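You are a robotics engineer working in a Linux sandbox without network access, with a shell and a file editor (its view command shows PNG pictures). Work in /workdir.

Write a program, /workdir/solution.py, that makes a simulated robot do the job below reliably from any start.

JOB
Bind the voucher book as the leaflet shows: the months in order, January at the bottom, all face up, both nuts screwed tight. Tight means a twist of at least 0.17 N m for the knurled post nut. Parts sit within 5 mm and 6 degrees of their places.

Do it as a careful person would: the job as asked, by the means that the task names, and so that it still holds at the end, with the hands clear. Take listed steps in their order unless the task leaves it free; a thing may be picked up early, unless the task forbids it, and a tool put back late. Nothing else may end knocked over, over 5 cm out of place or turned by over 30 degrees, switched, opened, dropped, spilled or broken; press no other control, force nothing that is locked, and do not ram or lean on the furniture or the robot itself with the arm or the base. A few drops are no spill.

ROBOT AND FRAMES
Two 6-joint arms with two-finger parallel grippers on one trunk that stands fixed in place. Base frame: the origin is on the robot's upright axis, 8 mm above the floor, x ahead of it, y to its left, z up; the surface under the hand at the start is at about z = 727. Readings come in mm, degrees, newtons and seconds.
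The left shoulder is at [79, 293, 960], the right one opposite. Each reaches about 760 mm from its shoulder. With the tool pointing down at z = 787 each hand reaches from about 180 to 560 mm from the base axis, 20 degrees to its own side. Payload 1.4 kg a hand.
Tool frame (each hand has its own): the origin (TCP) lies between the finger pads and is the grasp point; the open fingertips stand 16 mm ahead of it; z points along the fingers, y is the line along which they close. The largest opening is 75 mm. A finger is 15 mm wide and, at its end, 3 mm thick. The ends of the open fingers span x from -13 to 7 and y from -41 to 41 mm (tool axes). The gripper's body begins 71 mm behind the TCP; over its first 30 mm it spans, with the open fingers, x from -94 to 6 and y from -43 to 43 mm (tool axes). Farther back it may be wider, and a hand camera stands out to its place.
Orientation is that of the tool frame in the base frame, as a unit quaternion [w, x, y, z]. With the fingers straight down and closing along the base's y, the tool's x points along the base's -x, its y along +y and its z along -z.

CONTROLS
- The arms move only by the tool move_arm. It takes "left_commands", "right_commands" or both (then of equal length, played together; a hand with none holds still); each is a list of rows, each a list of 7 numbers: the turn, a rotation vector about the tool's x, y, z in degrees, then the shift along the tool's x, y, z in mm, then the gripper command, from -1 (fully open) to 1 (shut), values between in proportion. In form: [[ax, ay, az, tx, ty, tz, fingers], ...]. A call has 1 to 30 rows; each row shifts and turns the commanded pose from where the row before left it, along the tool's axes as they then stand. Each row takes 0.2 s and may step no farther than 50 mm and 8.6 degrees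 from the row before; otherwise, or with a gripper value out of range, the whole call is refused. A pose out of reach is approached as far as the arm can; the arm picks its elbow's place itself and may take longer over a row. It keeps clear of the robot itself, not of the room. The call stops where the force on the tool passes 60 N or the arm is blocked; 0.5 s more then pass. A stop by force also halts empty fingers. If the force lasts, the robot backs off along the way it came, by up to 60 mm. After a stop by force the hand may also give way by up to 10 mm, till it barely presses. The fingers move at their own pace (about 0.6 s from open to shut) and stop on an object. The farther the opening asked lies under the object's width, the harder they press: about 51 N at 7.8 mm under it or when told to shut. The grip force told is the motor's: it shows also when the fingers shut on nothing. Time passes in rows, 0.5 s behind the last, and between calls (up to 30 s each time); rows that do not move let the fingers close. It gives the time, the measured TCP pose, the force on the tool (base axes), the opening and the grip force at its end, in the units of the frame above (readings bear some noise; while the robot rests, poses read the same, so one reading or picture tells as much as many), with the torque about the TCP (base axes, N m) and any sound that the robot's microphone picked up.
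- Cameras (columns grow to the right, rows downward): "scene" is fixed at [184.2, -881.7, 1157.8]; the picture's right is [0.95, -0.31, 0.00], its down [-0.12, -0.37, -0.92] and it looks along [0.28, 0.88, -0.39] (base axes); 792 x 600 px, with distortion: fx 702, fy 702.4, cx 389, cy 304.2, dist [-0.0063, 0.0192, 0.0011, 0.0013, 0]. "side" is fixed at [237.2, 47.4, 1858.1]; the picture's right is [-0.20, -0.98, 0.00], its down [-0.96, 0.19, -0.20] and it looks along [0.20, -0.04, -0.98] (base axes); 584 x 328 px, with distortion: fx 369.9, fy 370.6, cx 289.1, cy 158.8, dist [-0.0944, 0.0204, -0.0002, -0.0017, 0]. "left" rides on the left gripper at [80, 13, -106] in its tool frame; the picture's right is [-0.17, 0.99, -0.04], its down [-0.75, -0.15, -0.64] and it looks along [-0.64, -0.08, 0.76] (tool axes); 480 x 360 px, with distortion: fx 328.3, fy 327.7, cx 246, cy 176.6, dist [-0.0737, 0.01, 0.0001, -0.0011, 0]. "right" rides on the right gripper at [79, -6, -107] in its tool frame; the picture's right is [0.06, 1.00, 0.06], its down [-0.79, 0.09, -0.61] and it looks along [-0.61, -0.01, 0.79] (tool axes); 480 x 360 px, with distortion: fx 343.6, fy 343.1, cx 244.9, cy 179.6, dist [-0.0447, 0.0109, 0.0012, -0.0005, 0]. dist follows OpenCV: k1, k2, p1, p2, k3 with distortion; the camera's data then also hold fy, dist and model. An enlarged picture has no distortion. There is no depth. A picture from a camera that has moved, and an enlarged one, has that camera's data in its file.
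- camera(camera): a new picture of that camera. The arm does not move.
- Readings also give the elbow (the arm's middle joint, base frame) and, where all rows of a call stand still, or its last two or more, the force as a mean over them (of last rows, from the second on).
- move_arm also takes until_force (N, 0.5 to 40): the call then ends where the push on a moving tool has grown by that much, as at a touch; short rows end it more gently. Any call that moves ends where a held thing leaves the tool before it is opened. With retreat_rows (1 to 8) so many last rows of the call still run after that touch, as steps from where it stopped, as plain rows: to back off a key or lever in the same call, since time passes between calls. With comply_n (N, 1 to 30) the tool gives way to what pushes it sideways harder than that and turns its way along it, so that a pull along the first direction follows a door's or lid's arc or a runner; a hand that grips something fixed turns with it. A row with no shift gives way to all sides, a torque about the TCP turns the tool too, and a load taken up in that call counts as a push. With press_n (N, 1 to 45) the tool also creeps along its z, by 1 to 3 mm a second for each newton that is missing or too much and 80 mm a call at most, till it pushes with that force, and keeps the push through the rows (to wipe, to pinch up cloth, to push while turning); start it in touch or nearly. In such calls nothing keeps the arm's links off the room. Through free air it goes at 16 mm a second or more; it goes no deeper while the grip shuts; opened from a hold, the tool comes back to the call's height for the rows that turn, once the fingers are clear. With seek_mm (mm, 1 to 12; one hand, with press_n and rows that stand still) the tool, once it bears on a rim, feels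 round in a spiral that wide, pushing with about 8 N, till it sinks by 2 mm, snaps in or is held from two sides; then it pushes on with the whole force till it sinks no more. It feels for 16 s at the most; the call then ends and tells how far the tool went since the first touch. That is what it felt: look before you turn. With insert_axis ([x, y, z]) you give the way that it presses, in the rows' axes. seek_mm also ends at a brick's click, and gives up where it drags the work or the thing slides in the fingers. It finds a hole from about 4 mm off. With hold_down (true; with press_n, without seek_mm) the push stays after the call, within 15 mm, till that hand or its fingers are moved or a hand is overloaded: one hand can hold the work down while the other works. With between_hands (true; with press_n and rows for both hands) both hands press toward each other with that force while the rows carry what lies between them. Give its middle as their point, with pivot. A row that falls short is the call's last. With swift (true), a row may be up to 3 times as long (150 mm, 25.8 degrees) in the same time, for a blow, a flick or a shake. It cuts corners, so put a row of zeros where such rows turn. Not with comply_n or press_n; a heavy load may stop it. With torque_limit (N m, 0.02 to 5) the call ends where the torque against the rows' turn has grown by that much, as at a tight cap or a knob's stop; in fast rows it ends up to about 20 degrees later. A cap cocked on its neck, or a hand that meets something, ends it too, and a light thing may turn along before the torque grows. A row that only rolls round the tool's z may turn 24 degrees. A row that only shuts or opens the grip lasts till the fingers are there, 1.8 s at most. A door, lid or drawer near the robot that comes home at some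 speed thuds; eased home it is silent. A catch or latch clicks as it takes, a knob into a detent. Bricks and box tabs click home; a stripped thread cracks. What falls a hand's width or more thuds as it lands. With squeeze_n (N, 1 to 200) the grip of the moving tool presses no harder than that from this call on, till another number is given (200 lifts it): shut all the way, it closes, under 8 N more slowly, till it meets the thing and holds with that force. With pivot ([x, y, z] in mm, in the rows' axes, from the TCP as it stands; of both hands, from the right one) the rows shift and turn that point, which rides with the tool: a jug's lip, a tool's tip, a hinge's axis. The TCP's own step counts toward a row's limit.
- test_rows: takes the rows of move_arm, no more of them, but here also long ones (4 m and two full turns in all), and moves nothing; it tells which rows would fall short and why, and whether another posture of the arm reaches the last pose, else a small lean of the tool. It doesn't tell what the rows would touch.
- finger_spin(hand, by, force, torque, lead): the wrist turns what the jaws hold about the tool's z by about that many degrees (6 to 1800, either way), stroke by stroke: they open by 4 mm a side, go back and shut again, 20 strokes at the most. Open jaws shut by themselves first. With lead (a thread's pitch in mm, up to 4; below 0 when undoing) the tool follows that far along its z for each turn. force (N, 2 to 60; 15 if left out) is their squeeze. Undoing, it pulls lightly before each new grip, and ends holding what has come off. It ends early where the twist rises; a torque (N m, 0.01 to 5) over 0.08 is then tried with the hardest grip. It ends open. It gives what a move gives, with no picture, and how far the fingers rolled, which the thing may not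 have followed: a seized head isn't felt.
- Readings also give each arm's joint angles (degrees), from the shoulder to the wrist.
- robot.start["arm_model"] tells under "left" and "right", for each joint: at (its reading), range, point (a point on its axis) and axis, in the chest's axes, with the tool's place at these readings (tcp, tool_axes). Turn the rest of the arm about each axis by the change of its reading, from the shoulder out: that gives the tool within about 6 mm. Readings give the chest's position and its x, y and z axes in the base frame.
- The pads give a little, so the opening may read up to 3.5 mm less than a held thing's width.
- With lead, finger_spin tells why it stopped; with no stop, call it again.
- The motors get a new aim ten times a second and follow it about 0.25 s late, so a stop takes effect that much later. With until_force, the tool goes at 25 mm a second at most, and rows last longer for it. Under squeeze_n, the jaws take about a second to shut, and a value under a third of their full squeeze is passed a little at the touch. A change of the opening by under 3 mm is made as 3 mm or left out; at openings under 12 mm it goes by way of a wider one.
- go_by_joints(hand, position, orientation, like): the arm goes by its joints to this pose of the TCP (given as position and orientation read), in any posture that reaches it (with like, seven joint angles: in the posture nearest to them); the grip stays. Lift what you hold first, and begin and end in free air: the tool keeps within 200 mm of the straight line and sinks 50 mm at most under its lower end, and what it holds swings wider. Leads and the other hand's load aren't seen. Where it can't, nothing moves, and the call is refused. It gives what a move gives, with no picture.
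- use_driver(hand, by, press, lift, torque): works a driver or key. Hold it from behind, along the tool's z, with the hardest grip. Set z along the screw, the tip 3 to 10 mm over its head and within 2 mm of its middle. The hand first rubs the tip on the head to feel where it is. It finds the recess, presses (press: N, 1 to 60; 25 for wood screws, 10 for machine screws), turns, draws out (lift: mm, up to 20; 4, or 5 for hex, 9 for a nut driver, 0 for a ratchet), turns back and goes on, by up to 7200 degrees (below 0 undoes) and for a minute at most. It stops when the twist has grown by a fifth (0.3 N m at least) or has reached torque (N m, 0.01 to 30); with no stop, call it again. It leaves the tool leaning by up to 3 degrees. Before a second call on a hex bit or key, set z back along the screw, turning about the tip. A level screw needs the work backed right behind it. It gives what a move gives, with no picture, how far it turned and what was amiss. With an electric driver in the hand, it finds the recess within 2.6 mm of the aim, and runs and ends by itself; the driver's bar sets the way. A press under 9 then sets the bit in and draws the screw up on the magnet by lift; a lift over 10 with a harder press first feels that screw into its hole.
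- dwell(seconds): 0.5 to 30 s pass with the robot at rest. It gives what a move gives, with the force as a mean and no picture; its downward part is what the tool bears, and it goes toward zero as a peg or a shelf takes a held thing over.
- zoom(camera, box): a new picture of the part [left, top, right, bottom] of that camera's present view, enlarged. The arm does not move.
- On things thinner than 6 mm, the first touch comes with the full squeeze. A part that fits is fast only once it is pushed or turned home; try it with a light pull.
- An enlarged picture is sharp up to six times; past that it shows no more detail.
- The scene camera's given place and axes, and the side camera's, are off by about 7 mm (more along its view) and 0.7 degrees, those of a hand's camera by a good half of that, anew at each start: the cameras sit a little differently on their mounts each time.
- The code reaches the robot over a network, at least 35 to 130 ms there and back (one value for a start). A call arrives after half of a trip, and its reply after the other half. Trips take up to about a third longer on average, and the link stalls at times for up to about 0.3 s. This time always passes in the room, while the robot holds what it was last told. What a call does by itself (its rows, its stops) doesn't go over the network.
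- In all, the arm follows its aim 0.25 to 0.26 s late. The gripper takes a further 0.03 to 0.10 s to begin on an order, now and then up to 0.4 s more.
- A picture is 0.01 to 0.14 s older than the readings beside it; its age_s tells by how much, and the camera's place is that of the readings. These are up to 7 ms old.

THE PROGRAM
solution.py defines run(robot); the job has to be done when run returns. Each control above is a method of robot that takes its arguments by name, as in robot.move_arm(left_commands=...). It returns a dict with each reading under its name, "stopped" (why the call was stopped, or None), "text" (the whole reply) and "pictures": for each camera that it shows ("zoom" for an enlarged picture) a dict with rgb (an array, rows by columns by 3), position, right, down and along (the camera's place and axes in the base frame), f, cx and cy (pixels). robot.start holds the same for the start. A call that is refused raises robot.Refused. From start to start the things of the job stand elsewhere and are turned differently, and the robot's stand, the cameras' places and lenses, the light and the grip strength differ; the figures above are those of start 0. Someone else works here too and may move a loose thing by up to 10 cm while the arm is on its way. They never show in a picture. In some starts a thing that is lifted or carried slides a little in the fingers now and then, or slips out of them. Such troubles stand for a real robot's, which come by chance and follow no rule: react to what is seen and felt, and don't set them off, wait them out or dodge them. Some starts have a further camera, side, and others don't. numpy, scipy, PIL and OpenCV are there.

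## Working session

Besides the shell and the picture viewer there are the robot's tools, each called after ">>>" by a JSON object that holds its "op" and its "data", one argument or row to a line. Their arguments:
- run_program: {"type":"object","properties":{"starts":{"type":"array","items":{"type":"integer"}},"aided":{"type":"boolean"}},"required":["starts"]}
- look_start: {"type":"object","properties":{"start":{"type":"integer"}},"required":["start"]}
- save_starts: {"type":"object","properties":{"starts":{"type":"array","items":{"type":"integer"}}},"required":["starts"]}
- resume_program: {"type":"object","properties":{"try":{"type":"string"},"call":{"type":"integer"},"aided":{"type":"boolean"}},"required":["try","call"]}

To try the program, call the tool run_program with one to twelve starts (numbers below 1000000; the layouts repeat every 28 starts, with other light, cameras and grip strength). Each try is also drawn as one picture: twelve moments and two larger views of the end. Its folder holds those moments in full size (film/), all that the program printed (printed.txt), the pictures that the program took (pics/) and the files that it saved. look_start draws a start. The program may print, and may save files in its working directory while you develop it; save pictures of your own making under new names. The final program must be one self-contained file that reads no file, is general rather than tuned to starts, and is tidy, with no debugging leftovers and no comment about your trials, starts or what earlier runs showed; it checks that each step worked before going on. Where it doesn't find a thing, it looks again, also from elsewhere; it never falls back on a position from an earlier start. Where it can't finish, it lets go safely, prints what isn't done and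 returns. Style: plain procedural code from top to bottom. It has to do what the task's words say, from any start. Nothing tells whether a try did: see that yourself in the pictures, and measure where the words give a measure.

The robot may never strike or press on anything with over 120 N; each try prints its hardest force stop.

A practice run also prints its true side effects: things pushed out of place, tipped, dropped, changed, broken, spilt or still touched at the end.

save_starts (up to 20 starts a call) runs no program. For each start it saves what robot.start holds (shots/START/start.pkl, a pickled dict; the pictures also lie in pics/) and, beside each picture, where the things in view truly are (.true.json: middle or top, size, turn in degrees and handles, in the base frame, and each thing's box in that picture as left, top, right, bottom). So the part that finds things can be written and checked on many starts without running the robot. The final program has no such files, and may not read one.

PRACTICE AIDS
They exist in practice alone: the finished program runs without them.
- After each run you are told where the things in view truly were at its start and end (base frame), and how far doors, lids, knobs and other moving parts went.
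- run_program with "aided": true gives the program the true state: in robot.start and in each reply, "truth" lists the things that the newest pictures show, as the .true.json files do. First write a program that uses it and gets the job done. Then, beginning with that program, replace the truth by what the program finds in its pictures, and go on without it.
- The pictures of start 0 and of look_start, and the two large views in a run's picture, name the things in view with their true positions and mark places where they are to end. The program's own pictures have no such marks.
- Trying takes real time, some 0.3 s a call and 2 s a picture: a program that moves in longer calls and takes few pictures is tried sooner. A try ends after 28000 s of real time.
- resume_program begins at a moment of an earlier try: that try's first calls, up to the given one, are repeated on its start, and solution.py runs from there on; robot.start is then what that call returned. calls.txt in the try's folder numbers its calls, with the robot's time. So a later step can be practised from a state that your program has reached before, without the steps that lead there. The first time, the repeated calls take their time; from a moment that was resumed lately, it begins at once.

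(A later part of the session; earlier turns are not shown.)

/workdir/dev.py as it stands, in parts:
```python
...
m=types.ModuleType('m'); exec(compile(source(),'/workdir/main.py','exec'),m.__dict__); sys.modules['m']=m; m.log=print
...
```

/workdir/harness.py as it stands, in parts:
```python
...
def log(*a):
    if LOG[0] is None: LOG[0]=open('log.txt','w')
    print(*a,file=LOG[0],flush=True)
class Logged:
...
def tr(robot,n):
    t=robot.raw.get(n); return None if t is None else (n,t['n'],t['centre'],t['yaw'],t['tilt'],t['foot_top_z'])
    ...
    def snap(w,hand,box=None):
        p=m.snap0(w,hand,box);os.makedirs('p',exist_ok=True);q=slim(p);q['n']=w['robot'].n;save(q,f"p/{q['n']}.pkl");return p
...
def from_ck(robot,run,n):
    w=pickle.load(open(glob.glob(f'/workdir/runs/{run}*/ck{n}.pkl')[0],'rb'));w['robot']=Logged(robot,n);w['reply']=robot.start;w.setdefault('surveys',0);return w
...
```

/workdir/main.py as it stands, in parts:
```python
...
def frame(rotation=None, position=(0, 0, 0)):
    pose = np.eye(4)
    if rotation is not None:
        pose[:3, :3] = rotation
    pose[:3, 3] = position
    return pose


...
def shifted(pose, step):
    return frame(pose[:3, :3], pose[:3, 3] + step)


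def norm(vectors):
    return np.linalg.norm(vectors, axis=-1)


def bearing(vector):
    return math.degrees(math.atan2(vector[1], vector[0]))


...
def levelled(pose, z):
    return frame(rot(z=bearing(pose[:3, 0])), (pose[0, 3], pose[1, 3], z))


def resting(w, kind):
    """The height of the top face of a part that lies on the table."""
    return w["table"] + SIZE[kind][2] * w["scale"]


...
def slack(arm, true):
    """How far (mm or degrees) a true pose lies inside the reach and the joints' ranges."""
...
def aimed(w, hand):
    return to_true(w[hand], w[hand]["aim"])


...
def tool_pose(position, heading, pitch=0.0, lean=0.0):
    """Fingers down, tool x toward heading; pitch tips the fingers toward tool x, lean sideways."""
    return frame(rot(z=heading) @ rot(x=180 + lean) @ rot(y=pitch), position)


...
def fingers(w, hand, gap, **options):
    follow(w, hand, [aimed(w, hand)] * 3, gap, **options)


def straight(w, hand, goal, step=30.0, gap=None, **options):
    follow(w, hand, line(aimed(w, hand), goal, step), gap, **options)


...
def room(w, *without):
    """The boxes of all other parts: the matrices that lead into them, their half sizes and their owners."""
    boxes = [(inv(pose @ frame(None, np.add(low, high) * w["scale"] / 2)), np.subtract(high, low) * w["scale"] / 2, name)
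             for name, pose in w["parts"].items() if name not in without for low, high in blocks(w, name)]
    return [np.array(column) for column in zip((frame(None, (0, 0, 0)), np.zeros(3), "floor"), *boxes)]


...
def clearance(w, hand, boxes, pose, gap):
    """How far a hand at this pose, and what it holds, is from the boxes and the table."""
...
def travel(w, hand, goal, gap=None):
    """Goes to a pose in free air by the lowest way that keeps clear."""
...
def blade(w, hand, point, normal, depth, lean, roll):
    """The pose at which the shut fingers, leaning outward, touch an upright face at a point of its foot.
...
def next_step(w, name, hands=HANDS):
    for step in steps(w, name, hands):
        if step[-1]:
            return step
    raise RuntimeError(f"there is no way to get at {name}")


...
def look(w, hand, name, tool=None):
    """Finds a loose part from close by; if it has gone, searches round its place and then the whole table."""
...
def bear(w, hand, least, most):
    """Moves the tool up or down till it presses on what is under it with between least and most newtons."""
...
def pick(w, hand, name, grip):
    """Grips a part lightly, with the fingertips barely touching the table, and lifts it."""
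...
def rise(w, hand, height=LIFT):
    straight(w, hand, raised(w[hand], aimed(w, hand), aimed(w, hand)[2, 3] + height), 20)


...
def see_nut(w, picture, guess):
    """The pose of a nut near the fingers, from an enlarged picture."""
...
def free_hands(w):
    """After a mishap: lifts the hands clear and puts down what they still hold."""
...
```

View /workdir/v/a.jpg

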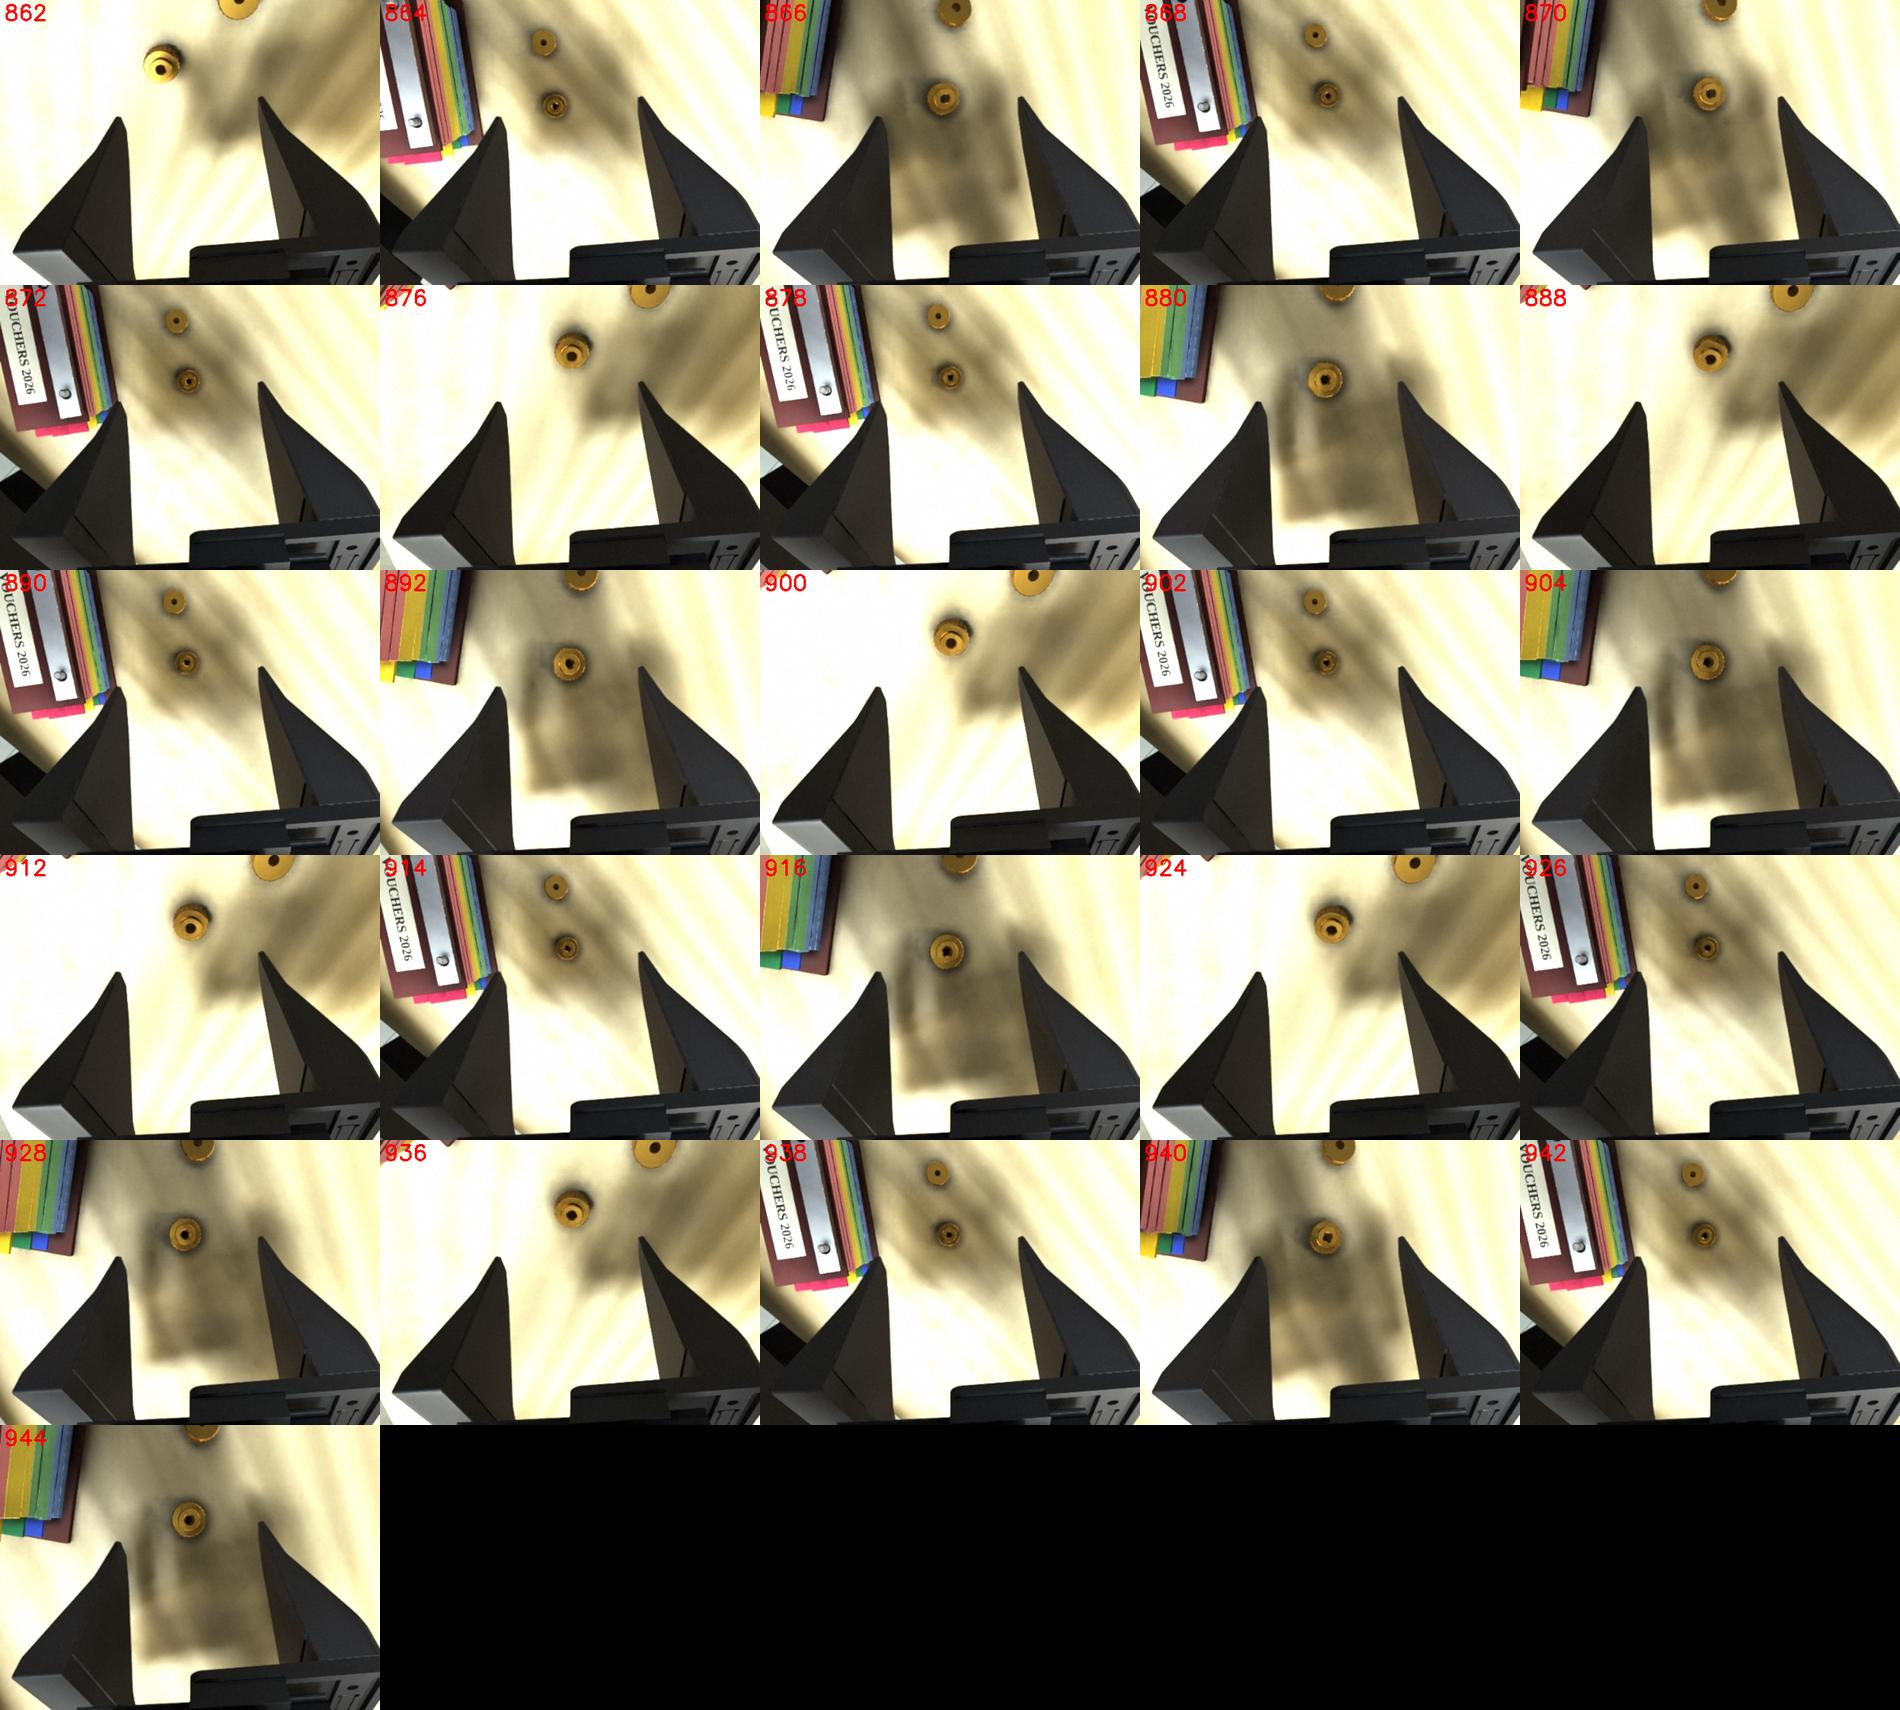

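```bash
cd /workdir && ./P 032_start7 952-954,968-969,1024-1025,1036,1047-1051 5 380; grep -E "^(HELD|MISHAP|GRIP)" runs/023_start7/log.txt | sed 's/  */ /g' | awk '/^GRIP/{n=0; printf "\n%s %s %s: ", $2,$3,$4} /^HELD/{if(n<1) printf "%s", $0; n++} /^MISHAP/{printf " ** %s", substr($0,1,50)}'
```

```text
back left 4.9: 
January right 53.4:  ** MISHAP January slipped
January left 56.1:  ** MISHAP the fingers missed January
January left 56.1: HELD 0.92 [0.06 0.71 0.45 0.15 0.11 1.09]
February left 56.2: 
February left 56.1: HELD 0.94 [ 0.09 1.27 -0.07 2.61 -0.02 0.24] ** MISHAP the fingers missed March
March right 56.0: 
March left 56.1: HELD 0.88 [0.6 1.69 0.51 0.04 0.05 0.45]
April left 56.1: HELD 0.9 [0.45 0.92 0.46 1.4 0.11 0.38]
May right 56.0: 
May left 56.1: HELD 0.86 [ 0.26 8.68 0.14 -0.04 0.04 -2.5 ]
June left 56.1: HELD 0.88 [0.3 1.85 0.74 1.13 0.15 0.02]
July right 56.1: 
July left 56.1: HELD 0.94 [-0.2 0.65 0.01 -1.08 0.01 0.72]
August left 56.1: HELD 0.81 [ 0.34 0.52 0.18 0.84 -0. 0.51]
September left 56.1: HELD 0.84 [0.26 0.8 0.8 0.81 0.23 0.21]
October right 51.7: 
October left 56.1: HELD 0.93 [-0.27 1.68 0.11 -0.79 0.05 0.36]
November left 56.1:  ** MISHAP November slipped ** MISHAP the fingers missed November ** MISHAP the fingers missed November ** MISHAP the fingers missed November ** MISHAP the fingers missed November
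November left 53.7:  ** MISHAP stopped in row 3 (left hand): the held thin ** MISHAP the fingers missed November
November left 53.4: 
November left 54.1: HELD 0.57 [-0.6 -9.5 0.22 0.54 1.05 -2.15] ** MISHAP November sits badly in the fingers
November left 54.3: HELD 0.56 [ -1.3 -10.24 -0.43 0.44 0.82 -2.3 ] ** MISHAP November sits badly in the fingers
November left 53.9: HELD 0.6 [ -3.46 -10.1 -0.04 0.94 1.06 -1.56] ** MISHAP November sits badly in the fingers
November left 55.9: HELD 0.74 [-3.95 0.16 0.77 0.48 0.55 3.38]
December right 57.4: 
December left 56.1:  ** MISHAP stopped in row 8 (left hand): the held thin
December left 56.1: HELD 0.87 [-0.28 1.01 0.49 -0.69 0.3 -0.05]
cover left 57.7:  ** MISHAP stopped in row 4 (left hand): the held thin
cover left 57.6: HELD 0.94 [ 0.08 1.73 0.08 0.79 0.06 -0.53]
bar left 15.7: 
bar left 15.2: HELD 0.93 [ 0. -3.4 -0.25 -0.74 -0.28 -0.87]
```

View /workdir/v/a.jpg

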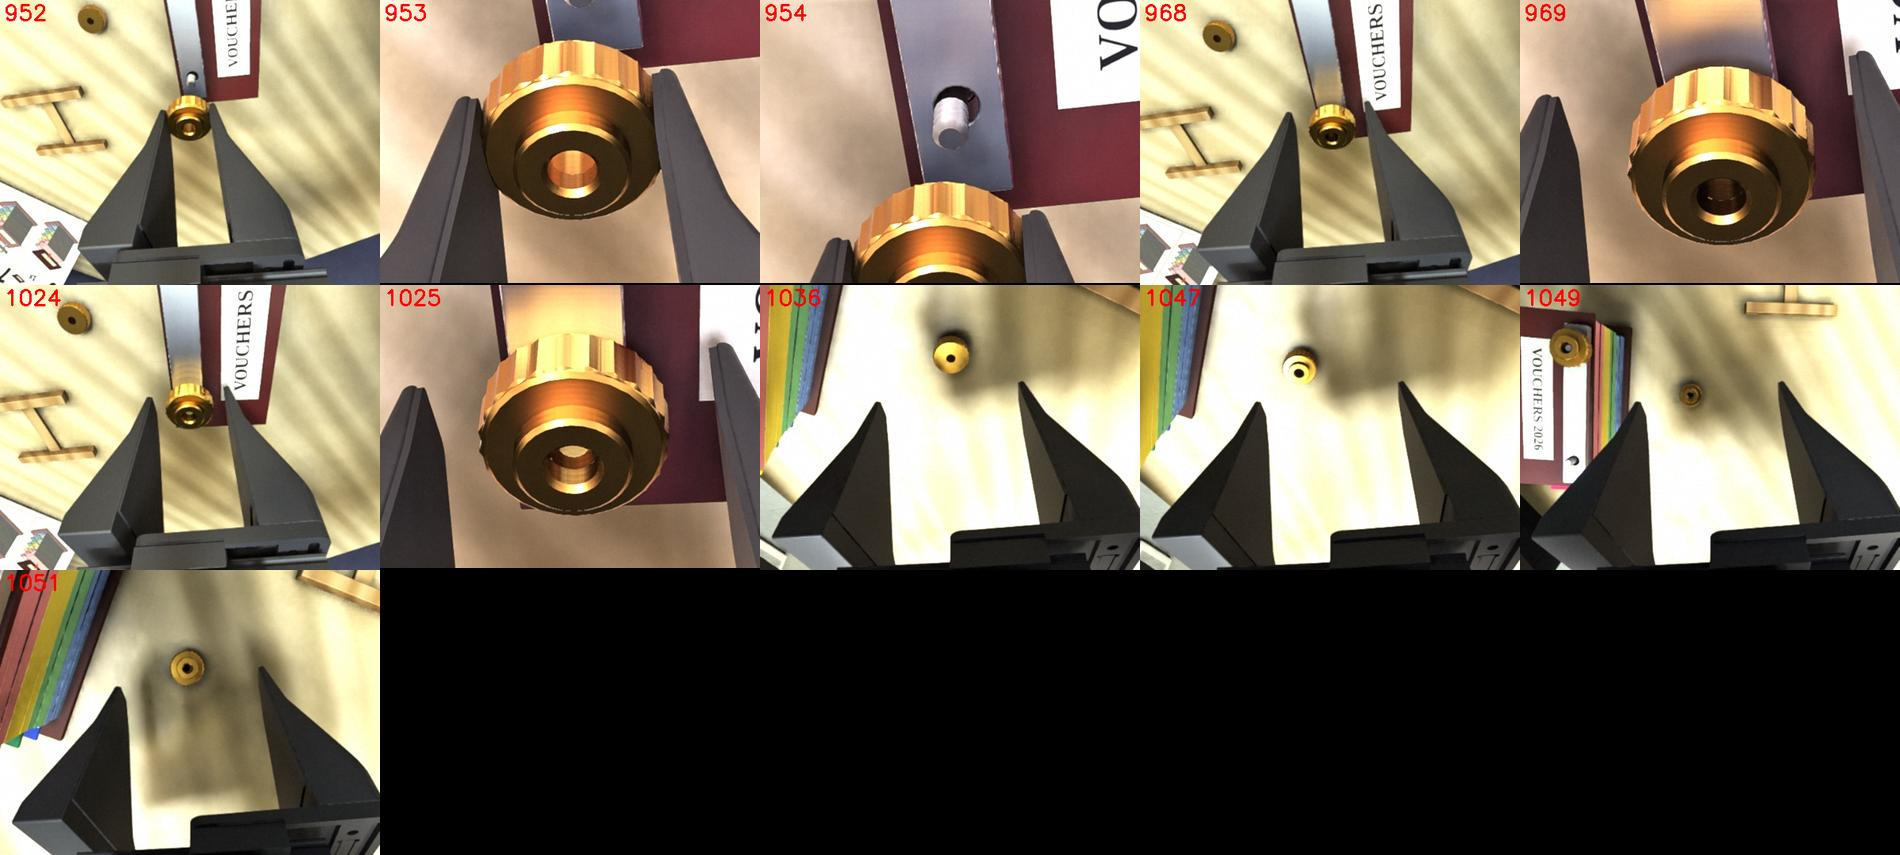

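```bash
cd /workdir && cat > solution.py <<'F'
import sys; sys.path.insert(0,'/workdir')
from harness import *
def run(robot):
    w=from_ck(robot,'023_start7',839);H='left'
    for k in range(16):
        name=m.NUTS[k//2%2];firm=k%2
        m.SQUEEZE['nut']=200 if firm else 15; m.BITE['nut']=25 if firm else 9
        try:
            w['parts'][name]=m.levelled(w['parts'][name],m.resting(w,'nut'))
            g=m.next_step(w,name)[3][0]
            m.look(w,H,name,m.shifted(w['parts'][name]@g,55*m.UP))
            w['parts'][name]=m.levelled(w['parts'][name],m.resting(w,'nut'))
            if firm: g=g@m.frame(None,(2,0,3))
            spot=w['parts'][name]
            log('TRY',k,firm)
            m.pick(w,H,name,g)
            a=m.aimed(w,H)
            for d in((0,-50,0),(40,-50,0),(0,0,0)):
                m.straight(w,H,m.shifted(a,d),8)
            p=m.snap(w,H);m.see_nut(w,p,p['tool']@w[H]['held'])
            m.put(w,H,spot)
        except RuntimeError as e:
            log('MISHAP',e);m.free_hands(w)
F
```

```text
(no output)
```

>>> {"op": "resume_program", "data": {
  "try": "023_start7",
  "call": 839
}}

```text
start 7: the program ran to its end; ended at 1765 s after 256 calls; force stops 0; side effects: none; picture: runs/033_start7/film.png
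truly, at the start (base frame, mm): voucher book back middle [535.0, 57.0, 791.0], turned -82.0 degrees; january receipt bundle middle [569.0, -100.0, 734.0], turned -85.0 degrees; february receipt bundle middle [709.0, 413.0, 734.0], turned -69.0 degrees; march receipt bundle middle [420.0, -309.0, 734.0], turned -111.0 degrees; april receipt bundle middle [536.0, 267.0, 734.0], turned -83.0 degrees; may receipt bundle middle [682.0, -269.0, 734.0], turned -57.0 degrees; june receipt bundle middle [379.0, 456.0, 734.0], turned -62.0 degrees; july receipt bundle middle [427.0, -116.0, 734.0], turned -73.0 degrees; august receipt bundle middle [623.0, 295.0, 734.0], turned -83.0 degrees; september receipt bundle middle [399.0, 272.0, 734.0], turned -93.0 degrees; october receipt bundle middle [577.0, -302.0, 734.0], turned -81.0 degrees; november receipt bundle middle [536.0, 465.0, 734.0], turned -91.0 degrees; december receipt bundle middle [681.0, -89.0, 734.0], turned -84.0 degrees; voucher book cover middle [632.0, 103.0, 744.0], turned 90.0 degrees; clamp bar middle [710.0, 83.0, 740.0], turned 100.0 degrees; knurled post nut middle [397.0, 13.0, 737.0], turned -75.0 degrees
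truly, at the end (base frame, mm): voucher book back middle [294.0, 113.0, 791.0], turned -122.0 degrees; january receipt bundle middle [295.0, 114.0, 741.0], turned -122.0 degrees; february receipt bundle middle [297.0, 114.0, 749.0], turned -122.0 degrees; march receipt bundle middle [296.0, 111.0, 757.0], turned -121.0 degrees; april receipt bundle middle [294.0, 113.0, 765.0], turned -121.0 degrees; may receipt bundle middle [297.0, 114.0, 772.0], turned -121.0 degrees; june receipt bundle middle [297.0, 112.0, 780.0], turned -121.0 degrees; july receipt bundle middle [294.0, 115.0, 788.0], turned -121.0 degrees; august receipt bundle middle [296.0, 114.0, 796.0], turned -122.0 degrees; september receipt bundle middle [297.0, 111.0, 804.0], turned -122.0 degrees; october receipt bundle middle [295.0, 114.0, 812.0], turned -122.0 degrees; november receipt bundle middle [296.0, 114.0, 819.0], turned -122.0 degrees; december receipt bundle middle [296.0, 113.0, 827.0], turned -122.0 degrees; voucher book cover middle [295.0, 116.0, 833.0], turned -122.0 degrees; clamp bar middle [309.0, 105.0, 839.0], turned 59.0 degrees; knurled post nut middle [398.0, 3.0, 737.0], turned -77.0 degrees
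```

```bash
cd /workdir && ./S | grep -v SEEN
```

```text
TRY 0 0
GRIP first nut left 24.0 10.0 [-0.76 -0.54 -2.46] 0.0
NUT 0.96 [-0.64 2.49 4.16] [2.5 0.67 2.16]
TRY 1 1
GRIP first nut left 23.3 58.9 [-0.17 0.89 -0.15] 0.0
NUT 0.94 [0.59 -0.44 0.99] [-2.67 0.29 2.31]
TRY 2 0
GRIP second nut left 24.1 14.5 [-0.7 -0.4 -0.29] 0.0
NUT 0.97 [0.52 0.23 2.29] [0.24 0.51 4.02]
TRY 3 1
GRIP second nut left 23.6 58.8 [-0.04 0.08 -0.17] 0.0
NUT 0.85 [0.52 -0.04 1.43] [-2.04 0.51 1.88]
TRY 4 0
GRIP first nut left 23.9 13.8 [1.19 -0.69 -1.12] 0.0
NUT 0.94 [0.19 0.26 3.21] [0.15 0.29 3.1 ]
TRY 5 1
GRIP first nut left 23.3 59.1 [-0.24 0.03 0.7 ] 0.0
NUT 0.94 [0.18 0.41 0.11] [-1.73 0.36 3.2 ]
TRY 6 0
GRIP second nut left 24.0 14.6 [0.36 0.24 -0.5 ] 0.0
NUT 0.94 [0.53 -0.37 2.38] [-0.36 0.51 3.92]
TRY 7 1
GRIP second nut left 23.5 58.9 [-0.43 -0.27 1.13] 0.0
NUT 0.88 [0.59 0.32 1.33] [-1.67 0.59 1.98]
TRY 8 0
GRIP first nut left 23.9 14.6 [-0.26 -0.24 -1.48] 0.0
NUT 0.97 [0.03 0.41 3.03] [0.35 0.23 3.28]
TRY 9 1
GRIP first nut left 23.3 58.8 [-0.74 0.7 -0.33] 0.0
NUT 0.94 [0.2 0.38 1.54] [-1.76 0.36 1.77]
TRY 10 0
GRIP second nut left 23.9 14.9 [0.03 -0.15 -0.97] 0.0
NUT 0.97 [0.49 -0.37 2.67] [-0.34 0.47 3.63]
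TRY 11 1
GRIP second nut left 23.4 59.1 [0.13 0.25 -0.82] 0.0
NUT 0.88 [0.38 -0.02 2.81] [-2.02 0.37 0.5 ]
TRY 12 0
GRIP first nut left 23.8 17.4 [0.21 -0.54 -0.32] 0.0
NUT 0.91 [0.03 0.53 1.71] [0.45 0.29 4.6 ]
TRY 13 1
GRIP first nut left 23.3 58.8 [-0.31 0.34 0.51] 0.0
NUT 0.95 [-0.22 0.55 0.38] [-1.53 0.37 2.93]
TRY 14 0
GRIP second nut left 23.9 12.7 [0.56 0.16 -0.53] 0.0
NUT 0.93 [0.34 -0.88 2.05] [-0.87 0.34 4.25]
TRY 15 1
GRIP second nut left 23.3 58.7 [-0.31 0.16 1.2 ] 0.0
NUT 0.97 [-0.76 0.16 -1.95] [-1.25 0.16 5.26]
```

```bash
cd /workdir && cat > solution.py <<'F'
import sys; sys.path.insert(0,'/workdir')
from harness import *
def run(robot):
    w=from_ck(robot,'023_start16',128);H='left';name='February';arm=w[H]
    for k,(lo,hi) in enumerate(((5,8),(5,8),(10,14))):
        m.look(w,H,name)
        pose=w['parts'][name];log('POSE',pose[:3,3],m.bearing(pose[:3,0]),m.norm(pose[:2,3]-arm['base'][:2]),tr(w['robot'],name))
        inward=(arm['base']-pose[:3,3])*(1,1,0);inward/=m.norm(inward)
        pt=pose[:3,3]+16*inward
        opts=[m.blade(w,H,pt,-inward,4,lean,0.01) for lean in (25,-25,35,-35,45,-45,52,-52,56,-56)]
        log([round(m.slack(arm,t),1) for t in opts])
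        t=next((t for t in opts if m.slack(arm,t)>2),opts[-2])
        m.fingers(w,H,0,squeeze_n=200)
        m.travel(w,H,m.shifted(t,25*m.UP))
        m.straight(w,H,m.shifted(t,-3*m.UP),6)
        m.bear(w,H,lo,hi)
        m.snap(w,H)
        m.straight(w,H,m.shifted(m.aimed(w,H),40*inward),6)
        m.snap(w,H)
        m.rise(w,H)
    m.look(w,H,name)
    pose=w['parts'][name];log('POSE',pose[:3,3],m.bearing(pose[:3,0]),m.norm(pose[:2,3]-arm['base'][:2]),tr(w['robot'],name))
F
```

```text
(no output)
```

>>> {"op": "resume_program", "data": {
  "try": "023_start16",
  "call": 128
}}

```text
start 16: the program ran to its end; ended at 335 s after 51 calls; force stops 0; side effects: none; picture: runs/034_start16/film.png
truly, at the start (base frame, mm): voucher book back middle [516.0, -92.0, 791.0], turned -94.0 degrees; january receipt bundle middle [481.0, -271.0, 734.0], turned -100.0 degrees; february receipt bundle middle [784.0, 162.0, 734.0], turned -100.0 degrees; march receipt bundle middle [257.0, -397.0, 734.0], turned -96.0 degrees; april receipt bundle middle [572.0, 98.0, 734.0], turned -116.0 degrees; may receipt bundle middle [538.0, -490.0, 734.0], turned -111.0 degrees; june receipt bundle middle [404.0, 309.0, 734.0], turned -73.0 degrees; july receipt bundle middle [339.0, -236.0, 734.0], turned -91.0 degrees; august receipt bundle middle [670.0, 80.0, 734.0], turned -104.0 degrees; september receipt bundle middle [401.0, 111.0, 734.0], turned -109.0 degrees; october receipt bundle middle [365.0, -449.0, 734.0], turned -125.0 degrees; november receipt bundle middle [542.0, 287.0, 734.0], turned -105.0 degrees; december receipt bundle middle [616.0, -239.0, 734.0], turned -113.0 degrees; voucher book cover middle [614.0, -65.0, 744.0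], turned -102.0 degrees; clamp bar middle [681.0, -68.0, 746.0], turned -95.0 degrees; knurled post nut middle [449.0, -73.0, 737.0], turned -125.0 degrees
truly, at the end (base frame, mm): voucher book back middle [336.0, 168.0, 791.0], turned -122.0 degrees; january receipt bundle middle [340.0, 169.0, 741.0], turned -122.0 degrees; february receipt bundle middle [780.0, 163.0, 734.0], turned -98.0 degrees; march receipt bundle middle [257.0, -397.0, 734.0], turned -96.0 degrees; april receipt bundle middle [572.0, 98.0, 734.0], turned -116.0 degrees; may receipt bundle middle [538.0, -490.0, 734.0], turned -111.0 degrees; june receipt bundle middle [404.0, 309.0, 734.0], turned -73.0 degrees; july receipt bundle middle [339.0, -236.0, 734.0], turned -91.0 degrees; august receipt bundle middle [670.0, 80.0, 734.0], turned -104.0 degrees; september receipt bundle middle [401.0, 111.0, 734.0], turned -109.0 degrees; october receipt bundle middle [365.0, -449.0, 734.0], turned -125.0 degrees; november receipt bundle middle [542.0, 287.0, 734.0], turned -105.0 degrees; december receipt bundle middle [616.0, -239.0, 734.0], turned -113.0 degrees; voucher book cover middle [614.0, -65.0, 744.0], turned -102.0 degrees; clamp bar middle [681.0, -68.0, 746.0], turned -95.0 degrees; knurled post nut middle [449.0, -73.0, 737.0], turned -125.0 degrees
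```

```bash
cd /workdir && W=150 ./L; ./P '034*' 128-170 5 380
```

```text
 #129 t=246.1 l n=30 p=[694.9, 180.9, 801.1] F=[-6.0, 1.7, 1.2]  gap=75.1 grip=0.1 
 #130 t=247.8 l n=6 p=[742.1, 151.1, 814.4] F=[-6.7, 2.3, 1.4]  gap=75.1 grip=0.1 
SEEN February 0.94 [-0.86 -0.19 -0.09 -0.47 4.13 0.31]
POSE [776.77 184.42 730.38] -97.6189077256968 726.0260825300571 None
[-71.6, -72.3, -33.1, -33.7, np.float64(-0.8), np.float64(-2.4), 17.6, 17.2, 25.8, 25.5]
 #132 t=249.8 l n=3 {'squeeze_n': 200} p=[742.0, 151.3, 812.7] F=[0.77, 0.02, 0.19]  gap=0.0 grip=45.5 
 #133 t=256.4 l n=30 p=[754.3, 167.5, 811.5] F=[0.0, -1.0, -0.3]  gap=0.0 grip=45.1 
 #134 t=258.0 l n=5 p=[764.1, 174.5, 796.7] F=[-7.6, 0.7, 2.1]  gap=0.0 grip=45.6 
 #135 t=259.6 l n=5 p=[764.9, 174.0, 770.8] F=[-4.5, -0.2, 2.2]  gap=0.0 grip=45.5 
 #136 t=260.4 l n=1 p=[765.3, 173.9, 770.8] F=[-4.7, 0.7, 1.8]  gap=0.0 grip=45.2 
 #137 t=261.1 l n=1 p=[766.1, 173.9, 770.6] F=[-4.2, 0.4, 2.7]  gap=0.0 grip=46.0 
 #138 t=261.9 l n=1 p=[766.5, 173.5, 770.5] F=[-5.2, 0.5, 3.8]  gap=0.0 grip=44.6 
 #139 t=262.7 l n=1 p=[766.8, 173.7, 770.6] F=[-4.8, 0.2, 3.3]  gap=0.0 grip=45.9 
 #140 t=263.4 l n=1 p=[766.7, 173.7, 770.4] F=[-0.8, 0.3, 2.3]  gap=0.0 grip=45.6 
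 #142 t=265.5 l n=7 p=[726.3, 181.5, 762.8] F=[5.6, -1.1, -1.2]  gap=0.0 grip=44.6 
 #144 t=266.6 l n=2 p=[725.2, 182.5, 791.4] F=[0.3, -1.2, -1.6]  gap=0.0 grip=45.5 
 #145 t=273.4 l n=30 p=[732.2, 178.3, 849.5] F=[0.7, 0.2, 0.7]  gap=74.5 grip=0.1 
 #146 t=276.0 l n=10 p=[747.1, 150.8, 818.9] F=[-5.6, 1.3, 0.9]  gap=74.5 grip=0.1 
SEEN February 0.97 [-0.05 0.05 0.63 -1.16 -0.6 0.3 ]
POSE [776.33 185.65 730.69] -96.98926501640197 725.3943596418376 None
[-71.0, -71.6, -32.5, -33.1, 0.1, -0.3, 18.2, 17.8, 26.5, 26.2]
 #148 t=277.9 l n=3 {'squeeze_n': 200} p=[747.9, 149.8, 819.0] F=[-0.67, 0.32, 0.53]  gap=0.0 grip=44.2 
 #149 t=284.6 l n=30 p=[752.8, 168.1, 807.8] F=[5.2, 0.1, -1.3]  gap=0.0 grip=43.9 
 #150 t=286.1 l n=5 p=[762.9, 174.6, 796.5] F=[-2.5, -0.5, 1.6]  gap=0.0 grip=44.1 
 #151 t=287.7 l n=5 p=[764.3, 173.8, 771.4] F=[1.8, 0.3, 0.6]  gap=0.0 grip=44.4 
 #152 t=288.5 l n=1 p=[765.2, 174.0, 770.8] F=[-5.0, 0.8, 1.9]  gap=0.0 grip=44.0 
 #153 t=289.2 l n=1 p=[766.1, 174.2, 770.5] F=[-7.6, 0.7, 2.8]  gap=0.0 grip=44.0 
 #154 t=290.0 l n=1 p=[766.2, 174.0, 770.3] F=[-6.9, 0.9, 3.9]  gap=0.0 grip=43.7 
 #155 t=290.8 l n=1 p=[766.7, 174.3, 770.4] F=[-5.3, 0.8, 2.9]  gap=0.0 grip=43.8 
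 #156 t=291.6 l n=1 p=[767.6, 174.3, 770.2] F=[-5.3, 0.7, 3.0]  gap=0.0 grip=44.1 
 #158 t=293.7 l n=7 p=[727.6, 181.5, 762.9] F=[4.0, -0.7, -1.3]  gap=0.0 grip=43.7 
 #160 t=294.7 l n=2 p=[724.5, 181.7, 792.0] F=[5.4, -1.1, -3.4]  gap=0.0 grip=44.2 
 #161 t=301.6 l n=30 p=[732.4, 178.4, 850.4] F=[-6.7, 1.6, 0.3]  gap=75.1 grip=0.1 
 #162 t=304.2 l n=10 p=[746.8, 150.6, 818.1] F=[-2.2, 0.6, 1.8]  gap=75.1 grip=0.0 
SEEN February 0.93 [ 0.08 -0.03 0.18 0.96 -1.22 0.4 ]
POSE [775. 184.85 731.09] -96.80509045980156 724.2141812588352 None
[-69.8, -70.5, -31.3, -31.9, 1.3, 0.9, 19.4, 19.1, 27.7, 27.4]
 #164 t=306.3 l n=3 {'squeeze_n': 200} p=[747.8, 149.9, 819.8] F=[-4.53, 1.62, 1.04]  gap=0.0 grip=40.6 
 #165 t=313.0 l n=30 p=[747.0, 165.8, 850.4] F=[-4.5, 0.1, -0.8]  gap=0.0 grip=40.5 
 #166 t=315.4 l n=9 p=[762.7, 174.0, 797.4] F=[-6.8, 0.3, 2.3]  gap=0.0 grip=40.9 
 #167 t=317.0 l n=5 p=[762.8, 174.6, 770.8] F=[-7.3, 0.4, 3.6]  gap=0.0 grip=40.4 
 #168 t=317.8 l n=1 p=[764.1, 174.3, 770.6] F=[-2.9, -0.1, 2.8]  gap=0.0 grip=41.1 
 #169 t=318.6 l n=1 p=[766.0, 173.9, 770.8] F=[1.4, -0.3, 1.3]  gap=0.0 grip=40.8 
 #170 t=319.4 l n=1 p=[766.6, 173.4, 770.1] F=[-5.3, 0.1, 3.8]  gap=0.0 grip=41.3 
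 #171 t=320.2 l n=1 p=[767.3, 173.7, 770.1] F=[-4.4, 0.1, 2.8]  gap=0.0 grip=40.6 
 #172 t=321.0 l n=1 p=[768.1, 173.1, 769.6] F=[-4.8, 1.1, 4.6]  gap=0.0 grip=40.6 
 #174 t=323.0 l n=7 p=[728.2, 180.4, 762.2] F=[6.0, -1.2, -0.1]  gap=0.0 grip=41.4 
 #176 t=324.1 l n=2 p=[723.3, 180.9, 785.2] F=[4.3, -0.5, -1.9]  gap=0.0 grip=40.5 
 #177 t=331.1 l n=30 p=[722.3, 183.2, 893.5] F=[2.8, -0.7, 0.8]  gap=74.8 grip=0.1 
 #178 t=334.8 l n=16 p=[745.7, 149.9, 819.7] F=[1.1, 0.0, 1.1]  gap=74.8 grip=0.0 
SEEN February 0.78 [ 4.82 -0. 0.37 -0.08 -4.54 -0.34]
POSE [770.5 185.47 730.78] -96.43143618656589 719.6765420849339 None
```

View /workdir/v/a.jpg

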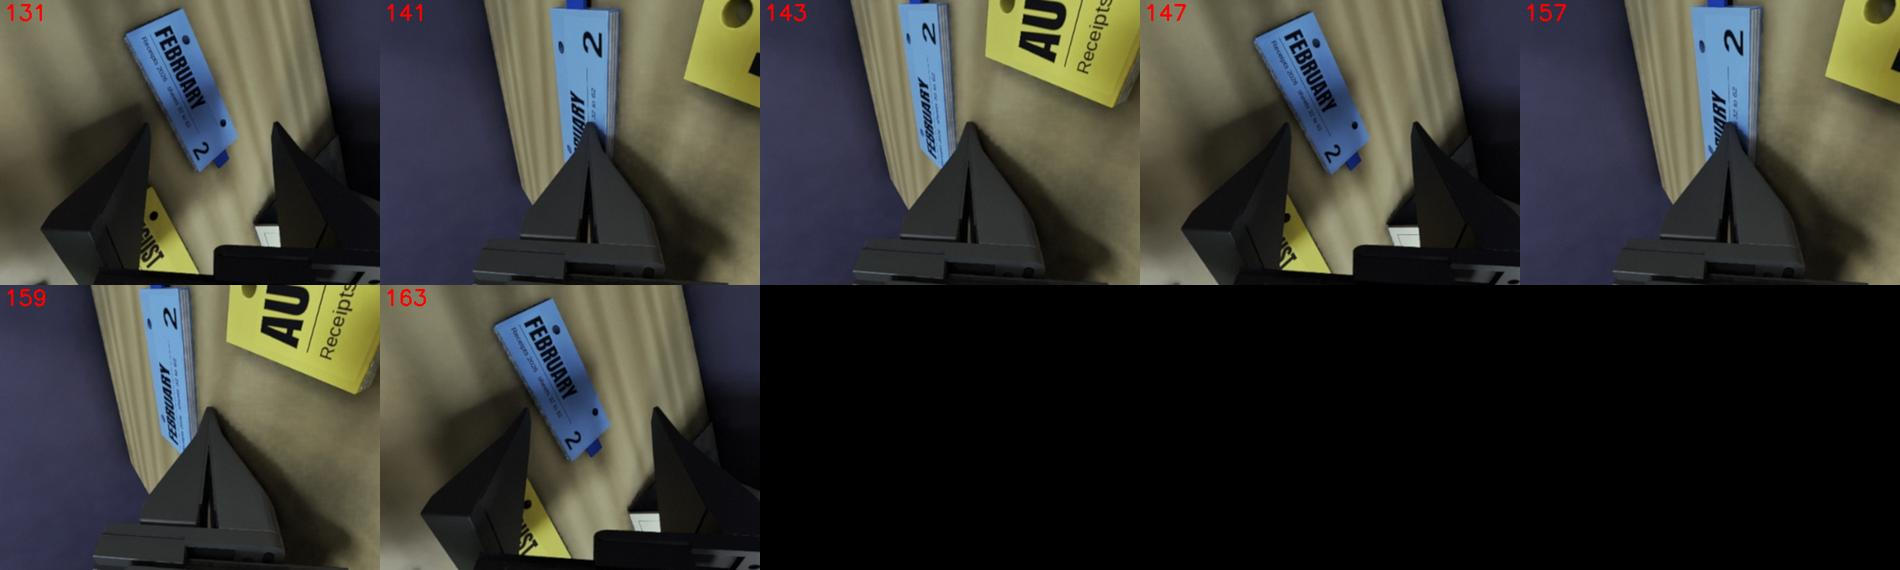

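```bash
cd /workdir && cat > solution.py <<'F'
import sys; sys.path.insert(0,'/workdir')
from harness import *
def run(robot):
    w=from_ck(robot,'023_start16',128);H='left';name='February';arm=w[H]
    for k,(how,gap,deep) in enumerate((('lean',0,35),('pitch',0,30),('pitch',30,30),('roll',0,30))):
        m.look(w,H,name)
        pose=w['parts'][name];log('POSE',how,pose[:3,3],m.bearing(pose[:3,0]),m.norm(pose[:2,3]-arm['base'][:2]))
        inward=(arm['base']-pose[:3,3])*(1,1,0);inward/=m.norm(inward)
        pt=pose[:3,3]+(20 if how=='pitch' else 10)*inward
        if how=='pitch': opts=[m.tool_pose(pt,m.bearing(inward),p)@m.frame(None,(-7,0,-16)) for p in (-30,-40,-46,-49)]
        else: opts=[m.blade(w,H,pt,-inward,4,lean,0.01 if how=='lean' else 33) for lean in (25,35,45,52,56)]
        log([round(m.slack(arm,t),1) for t in opts],[round(m.clearance(w,H,m.room(w,name),m.shifted(t,10*m.UP),0),1) for t in opts])
        t=next((t for t in opts if m.slack(arm,t)>6),opts[-1])
        m.fingers(w,H,gap,squeeze_n=200)
        m.travel(w,H,m.shifted(t,25*m.UP))
        m.straight(w,H,m.shifted(t,-deep*m.UP),6)
        m.snap(w,H)
        m.straight(w,H,m.shifted(m.aimed(w,H),16*inward),3)
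        m.snap(w,H)
        m.straight(w,H,m.shifted(m.aimed(w,H),(deep+20)*m.UP),8)
    m.look(w,H,name)
    pose=w['parts'][name];log('POSE',pose[:3,3],m.bearing(pose[:3,0]),m.norm(pose[:2,3]-arm['base'][:2]),tr(w['robot'],name))
F
```

```text
(no output)
```

>>> {"op": "resume_program", "data": {
  "try": "023_start16",
  "call": 128
}}

```text
start 16: the program ran to its end; ended at 334 s after 42 calls; force stops 0; side effects: none; picture: runs/035_start16/film.png
truly, at the start (base frame, mm): voucher book back middle [516.0, -92.0, 791.0], turned -94.0 degrees; january receipt bundle middle [481.0, -271.0, 734.0], turned -100.0 degrees; february receipt bundle middle [784.0, 162.0, 734.0], turned -100.0 degrees; march receipt bundle middle [257.0, -397.0, 734.0], turned -96.0 degrees; april receipt bundle middle [572.0, 98.0, 734.0], turned -116.0 degrees; may receipt bundle middle [538.0, -490.0, 734.0], turned -111.0 degrees; june receipt bundle middle [404.0, 309.0, 734.0], turned -73.0 degrees; july receipt bundle middle [339.0, -236.0, 734.0], turned -91.0 degrees; august receipt bundle middle [670.0, 80.0, 734.0], turned -104.0 degrees; september receipt bundle middle [401.0, 111.0, 734.0], turned -109.0 degrees; october receipt bundle middle [365.0, -449.0, 734.0], turned -125.0 degrees; november receipt bundle middle [542.0, 287.0, 734.0], turned -105.0 degrees; december receipt bundle middle [616.0, -239.0, 734.0], turned -113.0 degrees; voucher book cover middle [614.0, -65.0, 744.0], turned -102.0 degrees; clamp bar middle [681.0, -68.0, 746.0], turned -95.0 degrees; knurled post nut middle [449.0, -73.0, 737.0], turned -125.0 degrees
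truly, at the end (base frame, mm): voucher book back middle [336.0, 168.0, 791.0], turned -122.0 degrees; january receipt bundle middle [340.0, 169.0, 741.0], turned -122.0 degrees; february receipt bundle middle [783.0, 162.0, 734.0], turned -99.0 degrees; march receipt bundle middle [257.0, -397.0, 734.0], turned -96.0 degrees; april receipt bundle middle [572.0, 98.0, 734.0], turned -116.0 degrees; may receipt bundle middle [538.0, -490.0, 734.0], turned -111.0 degrees; june receipt bundle middle [404.0, 309.0, 734.0], turned -73.0 degrees; july receipt bundle middle [339.0, -236.0, 734.0], turned -91.0 degrees; august receipt bundle middle [670.0, 80.0, 734.0], turned -104.0 degrees; september receipt bundle middle [401.0, 111.0, 734.0], turned -109.0 degrees; october receipt bundle middle [365.0, -449.0, 734.0], turned -125.0 degrees; november receipt bundle middle [542.0, 287.0, 734.0], turned -105.0 degrees; december receipt bundle middle [616.0, -239.0, 734.0], turned -113.0 degrees; voucher book cover middle [614.0, -65.0, 744.0], turned -102.0 degrees; clamp bar middle [681.0, -68.0, 746.0], turned -95.0 degrees; knurled post nut middle [449.0, -73.0, 737.0], turned -125.0 degrees
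```

```bash
cd /workdir && W=130 ./L | grep -v "gap=7" | sed 's/np.float64//g'
```

```text
SEEN February 0.95 [-0.93 -0.21 -0.18 -0.12 3.98 0.55]
POSE lean [776.58 184.1 730.61] -97.70123196834915 725.8898050651446
[-77.4, -38.9, -6.3, 11.8, 20.1] [(13.8), (13.8), (13.9), (13.8), (13.8)]
 #132 t=249.8 l n=3 {'squeeze_n': 200} p=[742.7, 150.6, 816.5] F=[-3.76, 1.26, 1.17]  gap=0.0 grip=45.4 
 #133 t=256.4 l n=30 p=[758.5, 166.3, 810.4] F=[-6.0, -0.2, 0.4]  gap=0.0 grip=45.1 
 #134 t=258.0 l n=5 p=[769.3, 172.4, 796.5] F=[-2.2, 0.3, 0.7]  gap=0.0 grip=45.6 
 #135 t=260.6 l n=10 p=[783.8, 169.4, 767.8] F=[-5.4, 0.2, 8.2]  gap=0.0 grip=45.4 
 #137 t=262.4 l n=6 p=[770.1, 172.4, 768.0] F=[5.3, -1.0, 5.1]  gap=0.0 grip=45.3 
 #139 t=264.5 l n=7 p=[753.6, 175.0, 789.0] F=[3.8, -1.6, -2.6]  gap=0.0 grip=45.0 
SEEN February 0.94 [-0.09 0.13 0.44 -2.21 0.4 -1.17]
POSE pitch [777.26 186.23 729.44] -97.26544130649779 726.231295153377
[-89.2, -47.0, -23.8, -12.9] [(13.4), (13.5), (13.5), (13.5)]
 #143 t=278.3 l n=3 {'squeeze_n': 200} p=[747.9, 149.3, 817.8] F=[-4.44, 1.51, 1.06]  gap=0.0 grip=44.2 
 #144 t=282.5 l n=18 p=[755.4, 170.1, 798.3] F=[-2.3, 0.2, 1.4]  gap=0.0 grip=43.5 
 #145 t=285.1 l n=10 p=[750.9, 169.6, 759.0] F=[-15.5, 3.0, 25.6]  gap=0.0 grip=44.2 
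 #147 t=286.9 l n=6 p=[742.5, 171.4, 760.0] F=[-10.3, 0.8, 19.7]  gap=0.0 grip=44.0 
 #149 t=289.0 l n=7 p=[734.1, 173.0, 787.2] F=[4.0, -1.4, -2.0]  gap=0.0 grip=44.1 
SEEN February 0.94 [ 0.13 -0.01 -0.13 1.67 0.41 1.23]
POSE pitch [777.47 184.51 730.66] -97.3982416679845 726.7010853062148
[-89.7, -47.4, -24.2, -13.4] [(14.6), (14.7), (14.7), (14.7)]
 #152 t=295.7 l n=3 {'squeeze_n': 200} p=[746.4, 151.8, 814.4] F=[2.24, -0.6, -0.36]  gap=30.4 grip=0.0 
 #153 t=300.1 l n=19 p=[753.5, 168.9, 800.0] F=[-3.4, 0.2, 0.0]  gap=30.4 grip=0.1 
 #154 t=302.7 l n=10 p=[751.6, 166.4, 758.0] F=[-12.4, 2.1, 21.2]  gap=30.2 grip=0.1 
 #156 t=304.6 l n=6 p=[742.7, 168.1, 760.1] F=[-8.1, 2.6, 18.5]  gap=30.2 grip=0.0 
 #158 t=306.6 l n=7 p=[734.8, 170.4, 788.1] F=[0.6, 0.4, -0.4]  gap=30.4 grip=0.0 
SEEN February 0.99 [-0. 0.03 -0. 0.44 0.44 0.33]
POSE roll [777.85 184.02 730.98] -97.39901649129786 727.1600758158389
[-103.4, -61.9, -25.0, -3.1, 7.6] [(14.3), (14.5), (14.5), (14.5), (14.5)]
 #161 t=313.3 l n=3 {'squeeze_n': 200} p=[747.5, 149.2, 816.0] F=[0.28, -0.12, 0.45]  gap=0.0 grip=41.7 
 #162 t=319.5 l n=28 p=[771.3, 169.9, 798.5] F=[-8.2, 1.6, 1.7]  gap=0.0 grip=41.2 
 #163 t=322.1 l n=10 p=[785.4, 165.6, 771.6] F=[2.0, -0.3, 6.3]  gap=0.0 grip=41.4 
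 #165 t=324.0 l n=6 p=[770.7, 168.2, 770.7] F=[4.8, -0.5, 4.5]  gap=0.0 grip=41.7 
 #167 t=326.2 l n=7 p=[756.0, 170.6, 791.4] F=[5.9, -1.2, -2.6]  gap=0.0 grip=41.3 
SEEN February 0.92 [ 0.07 0.04 -0.15 0.16 -1.57 -0.45]
POSE [776.27 184.07 730.55] -97.55378523580232 725.5934996656323 None
```

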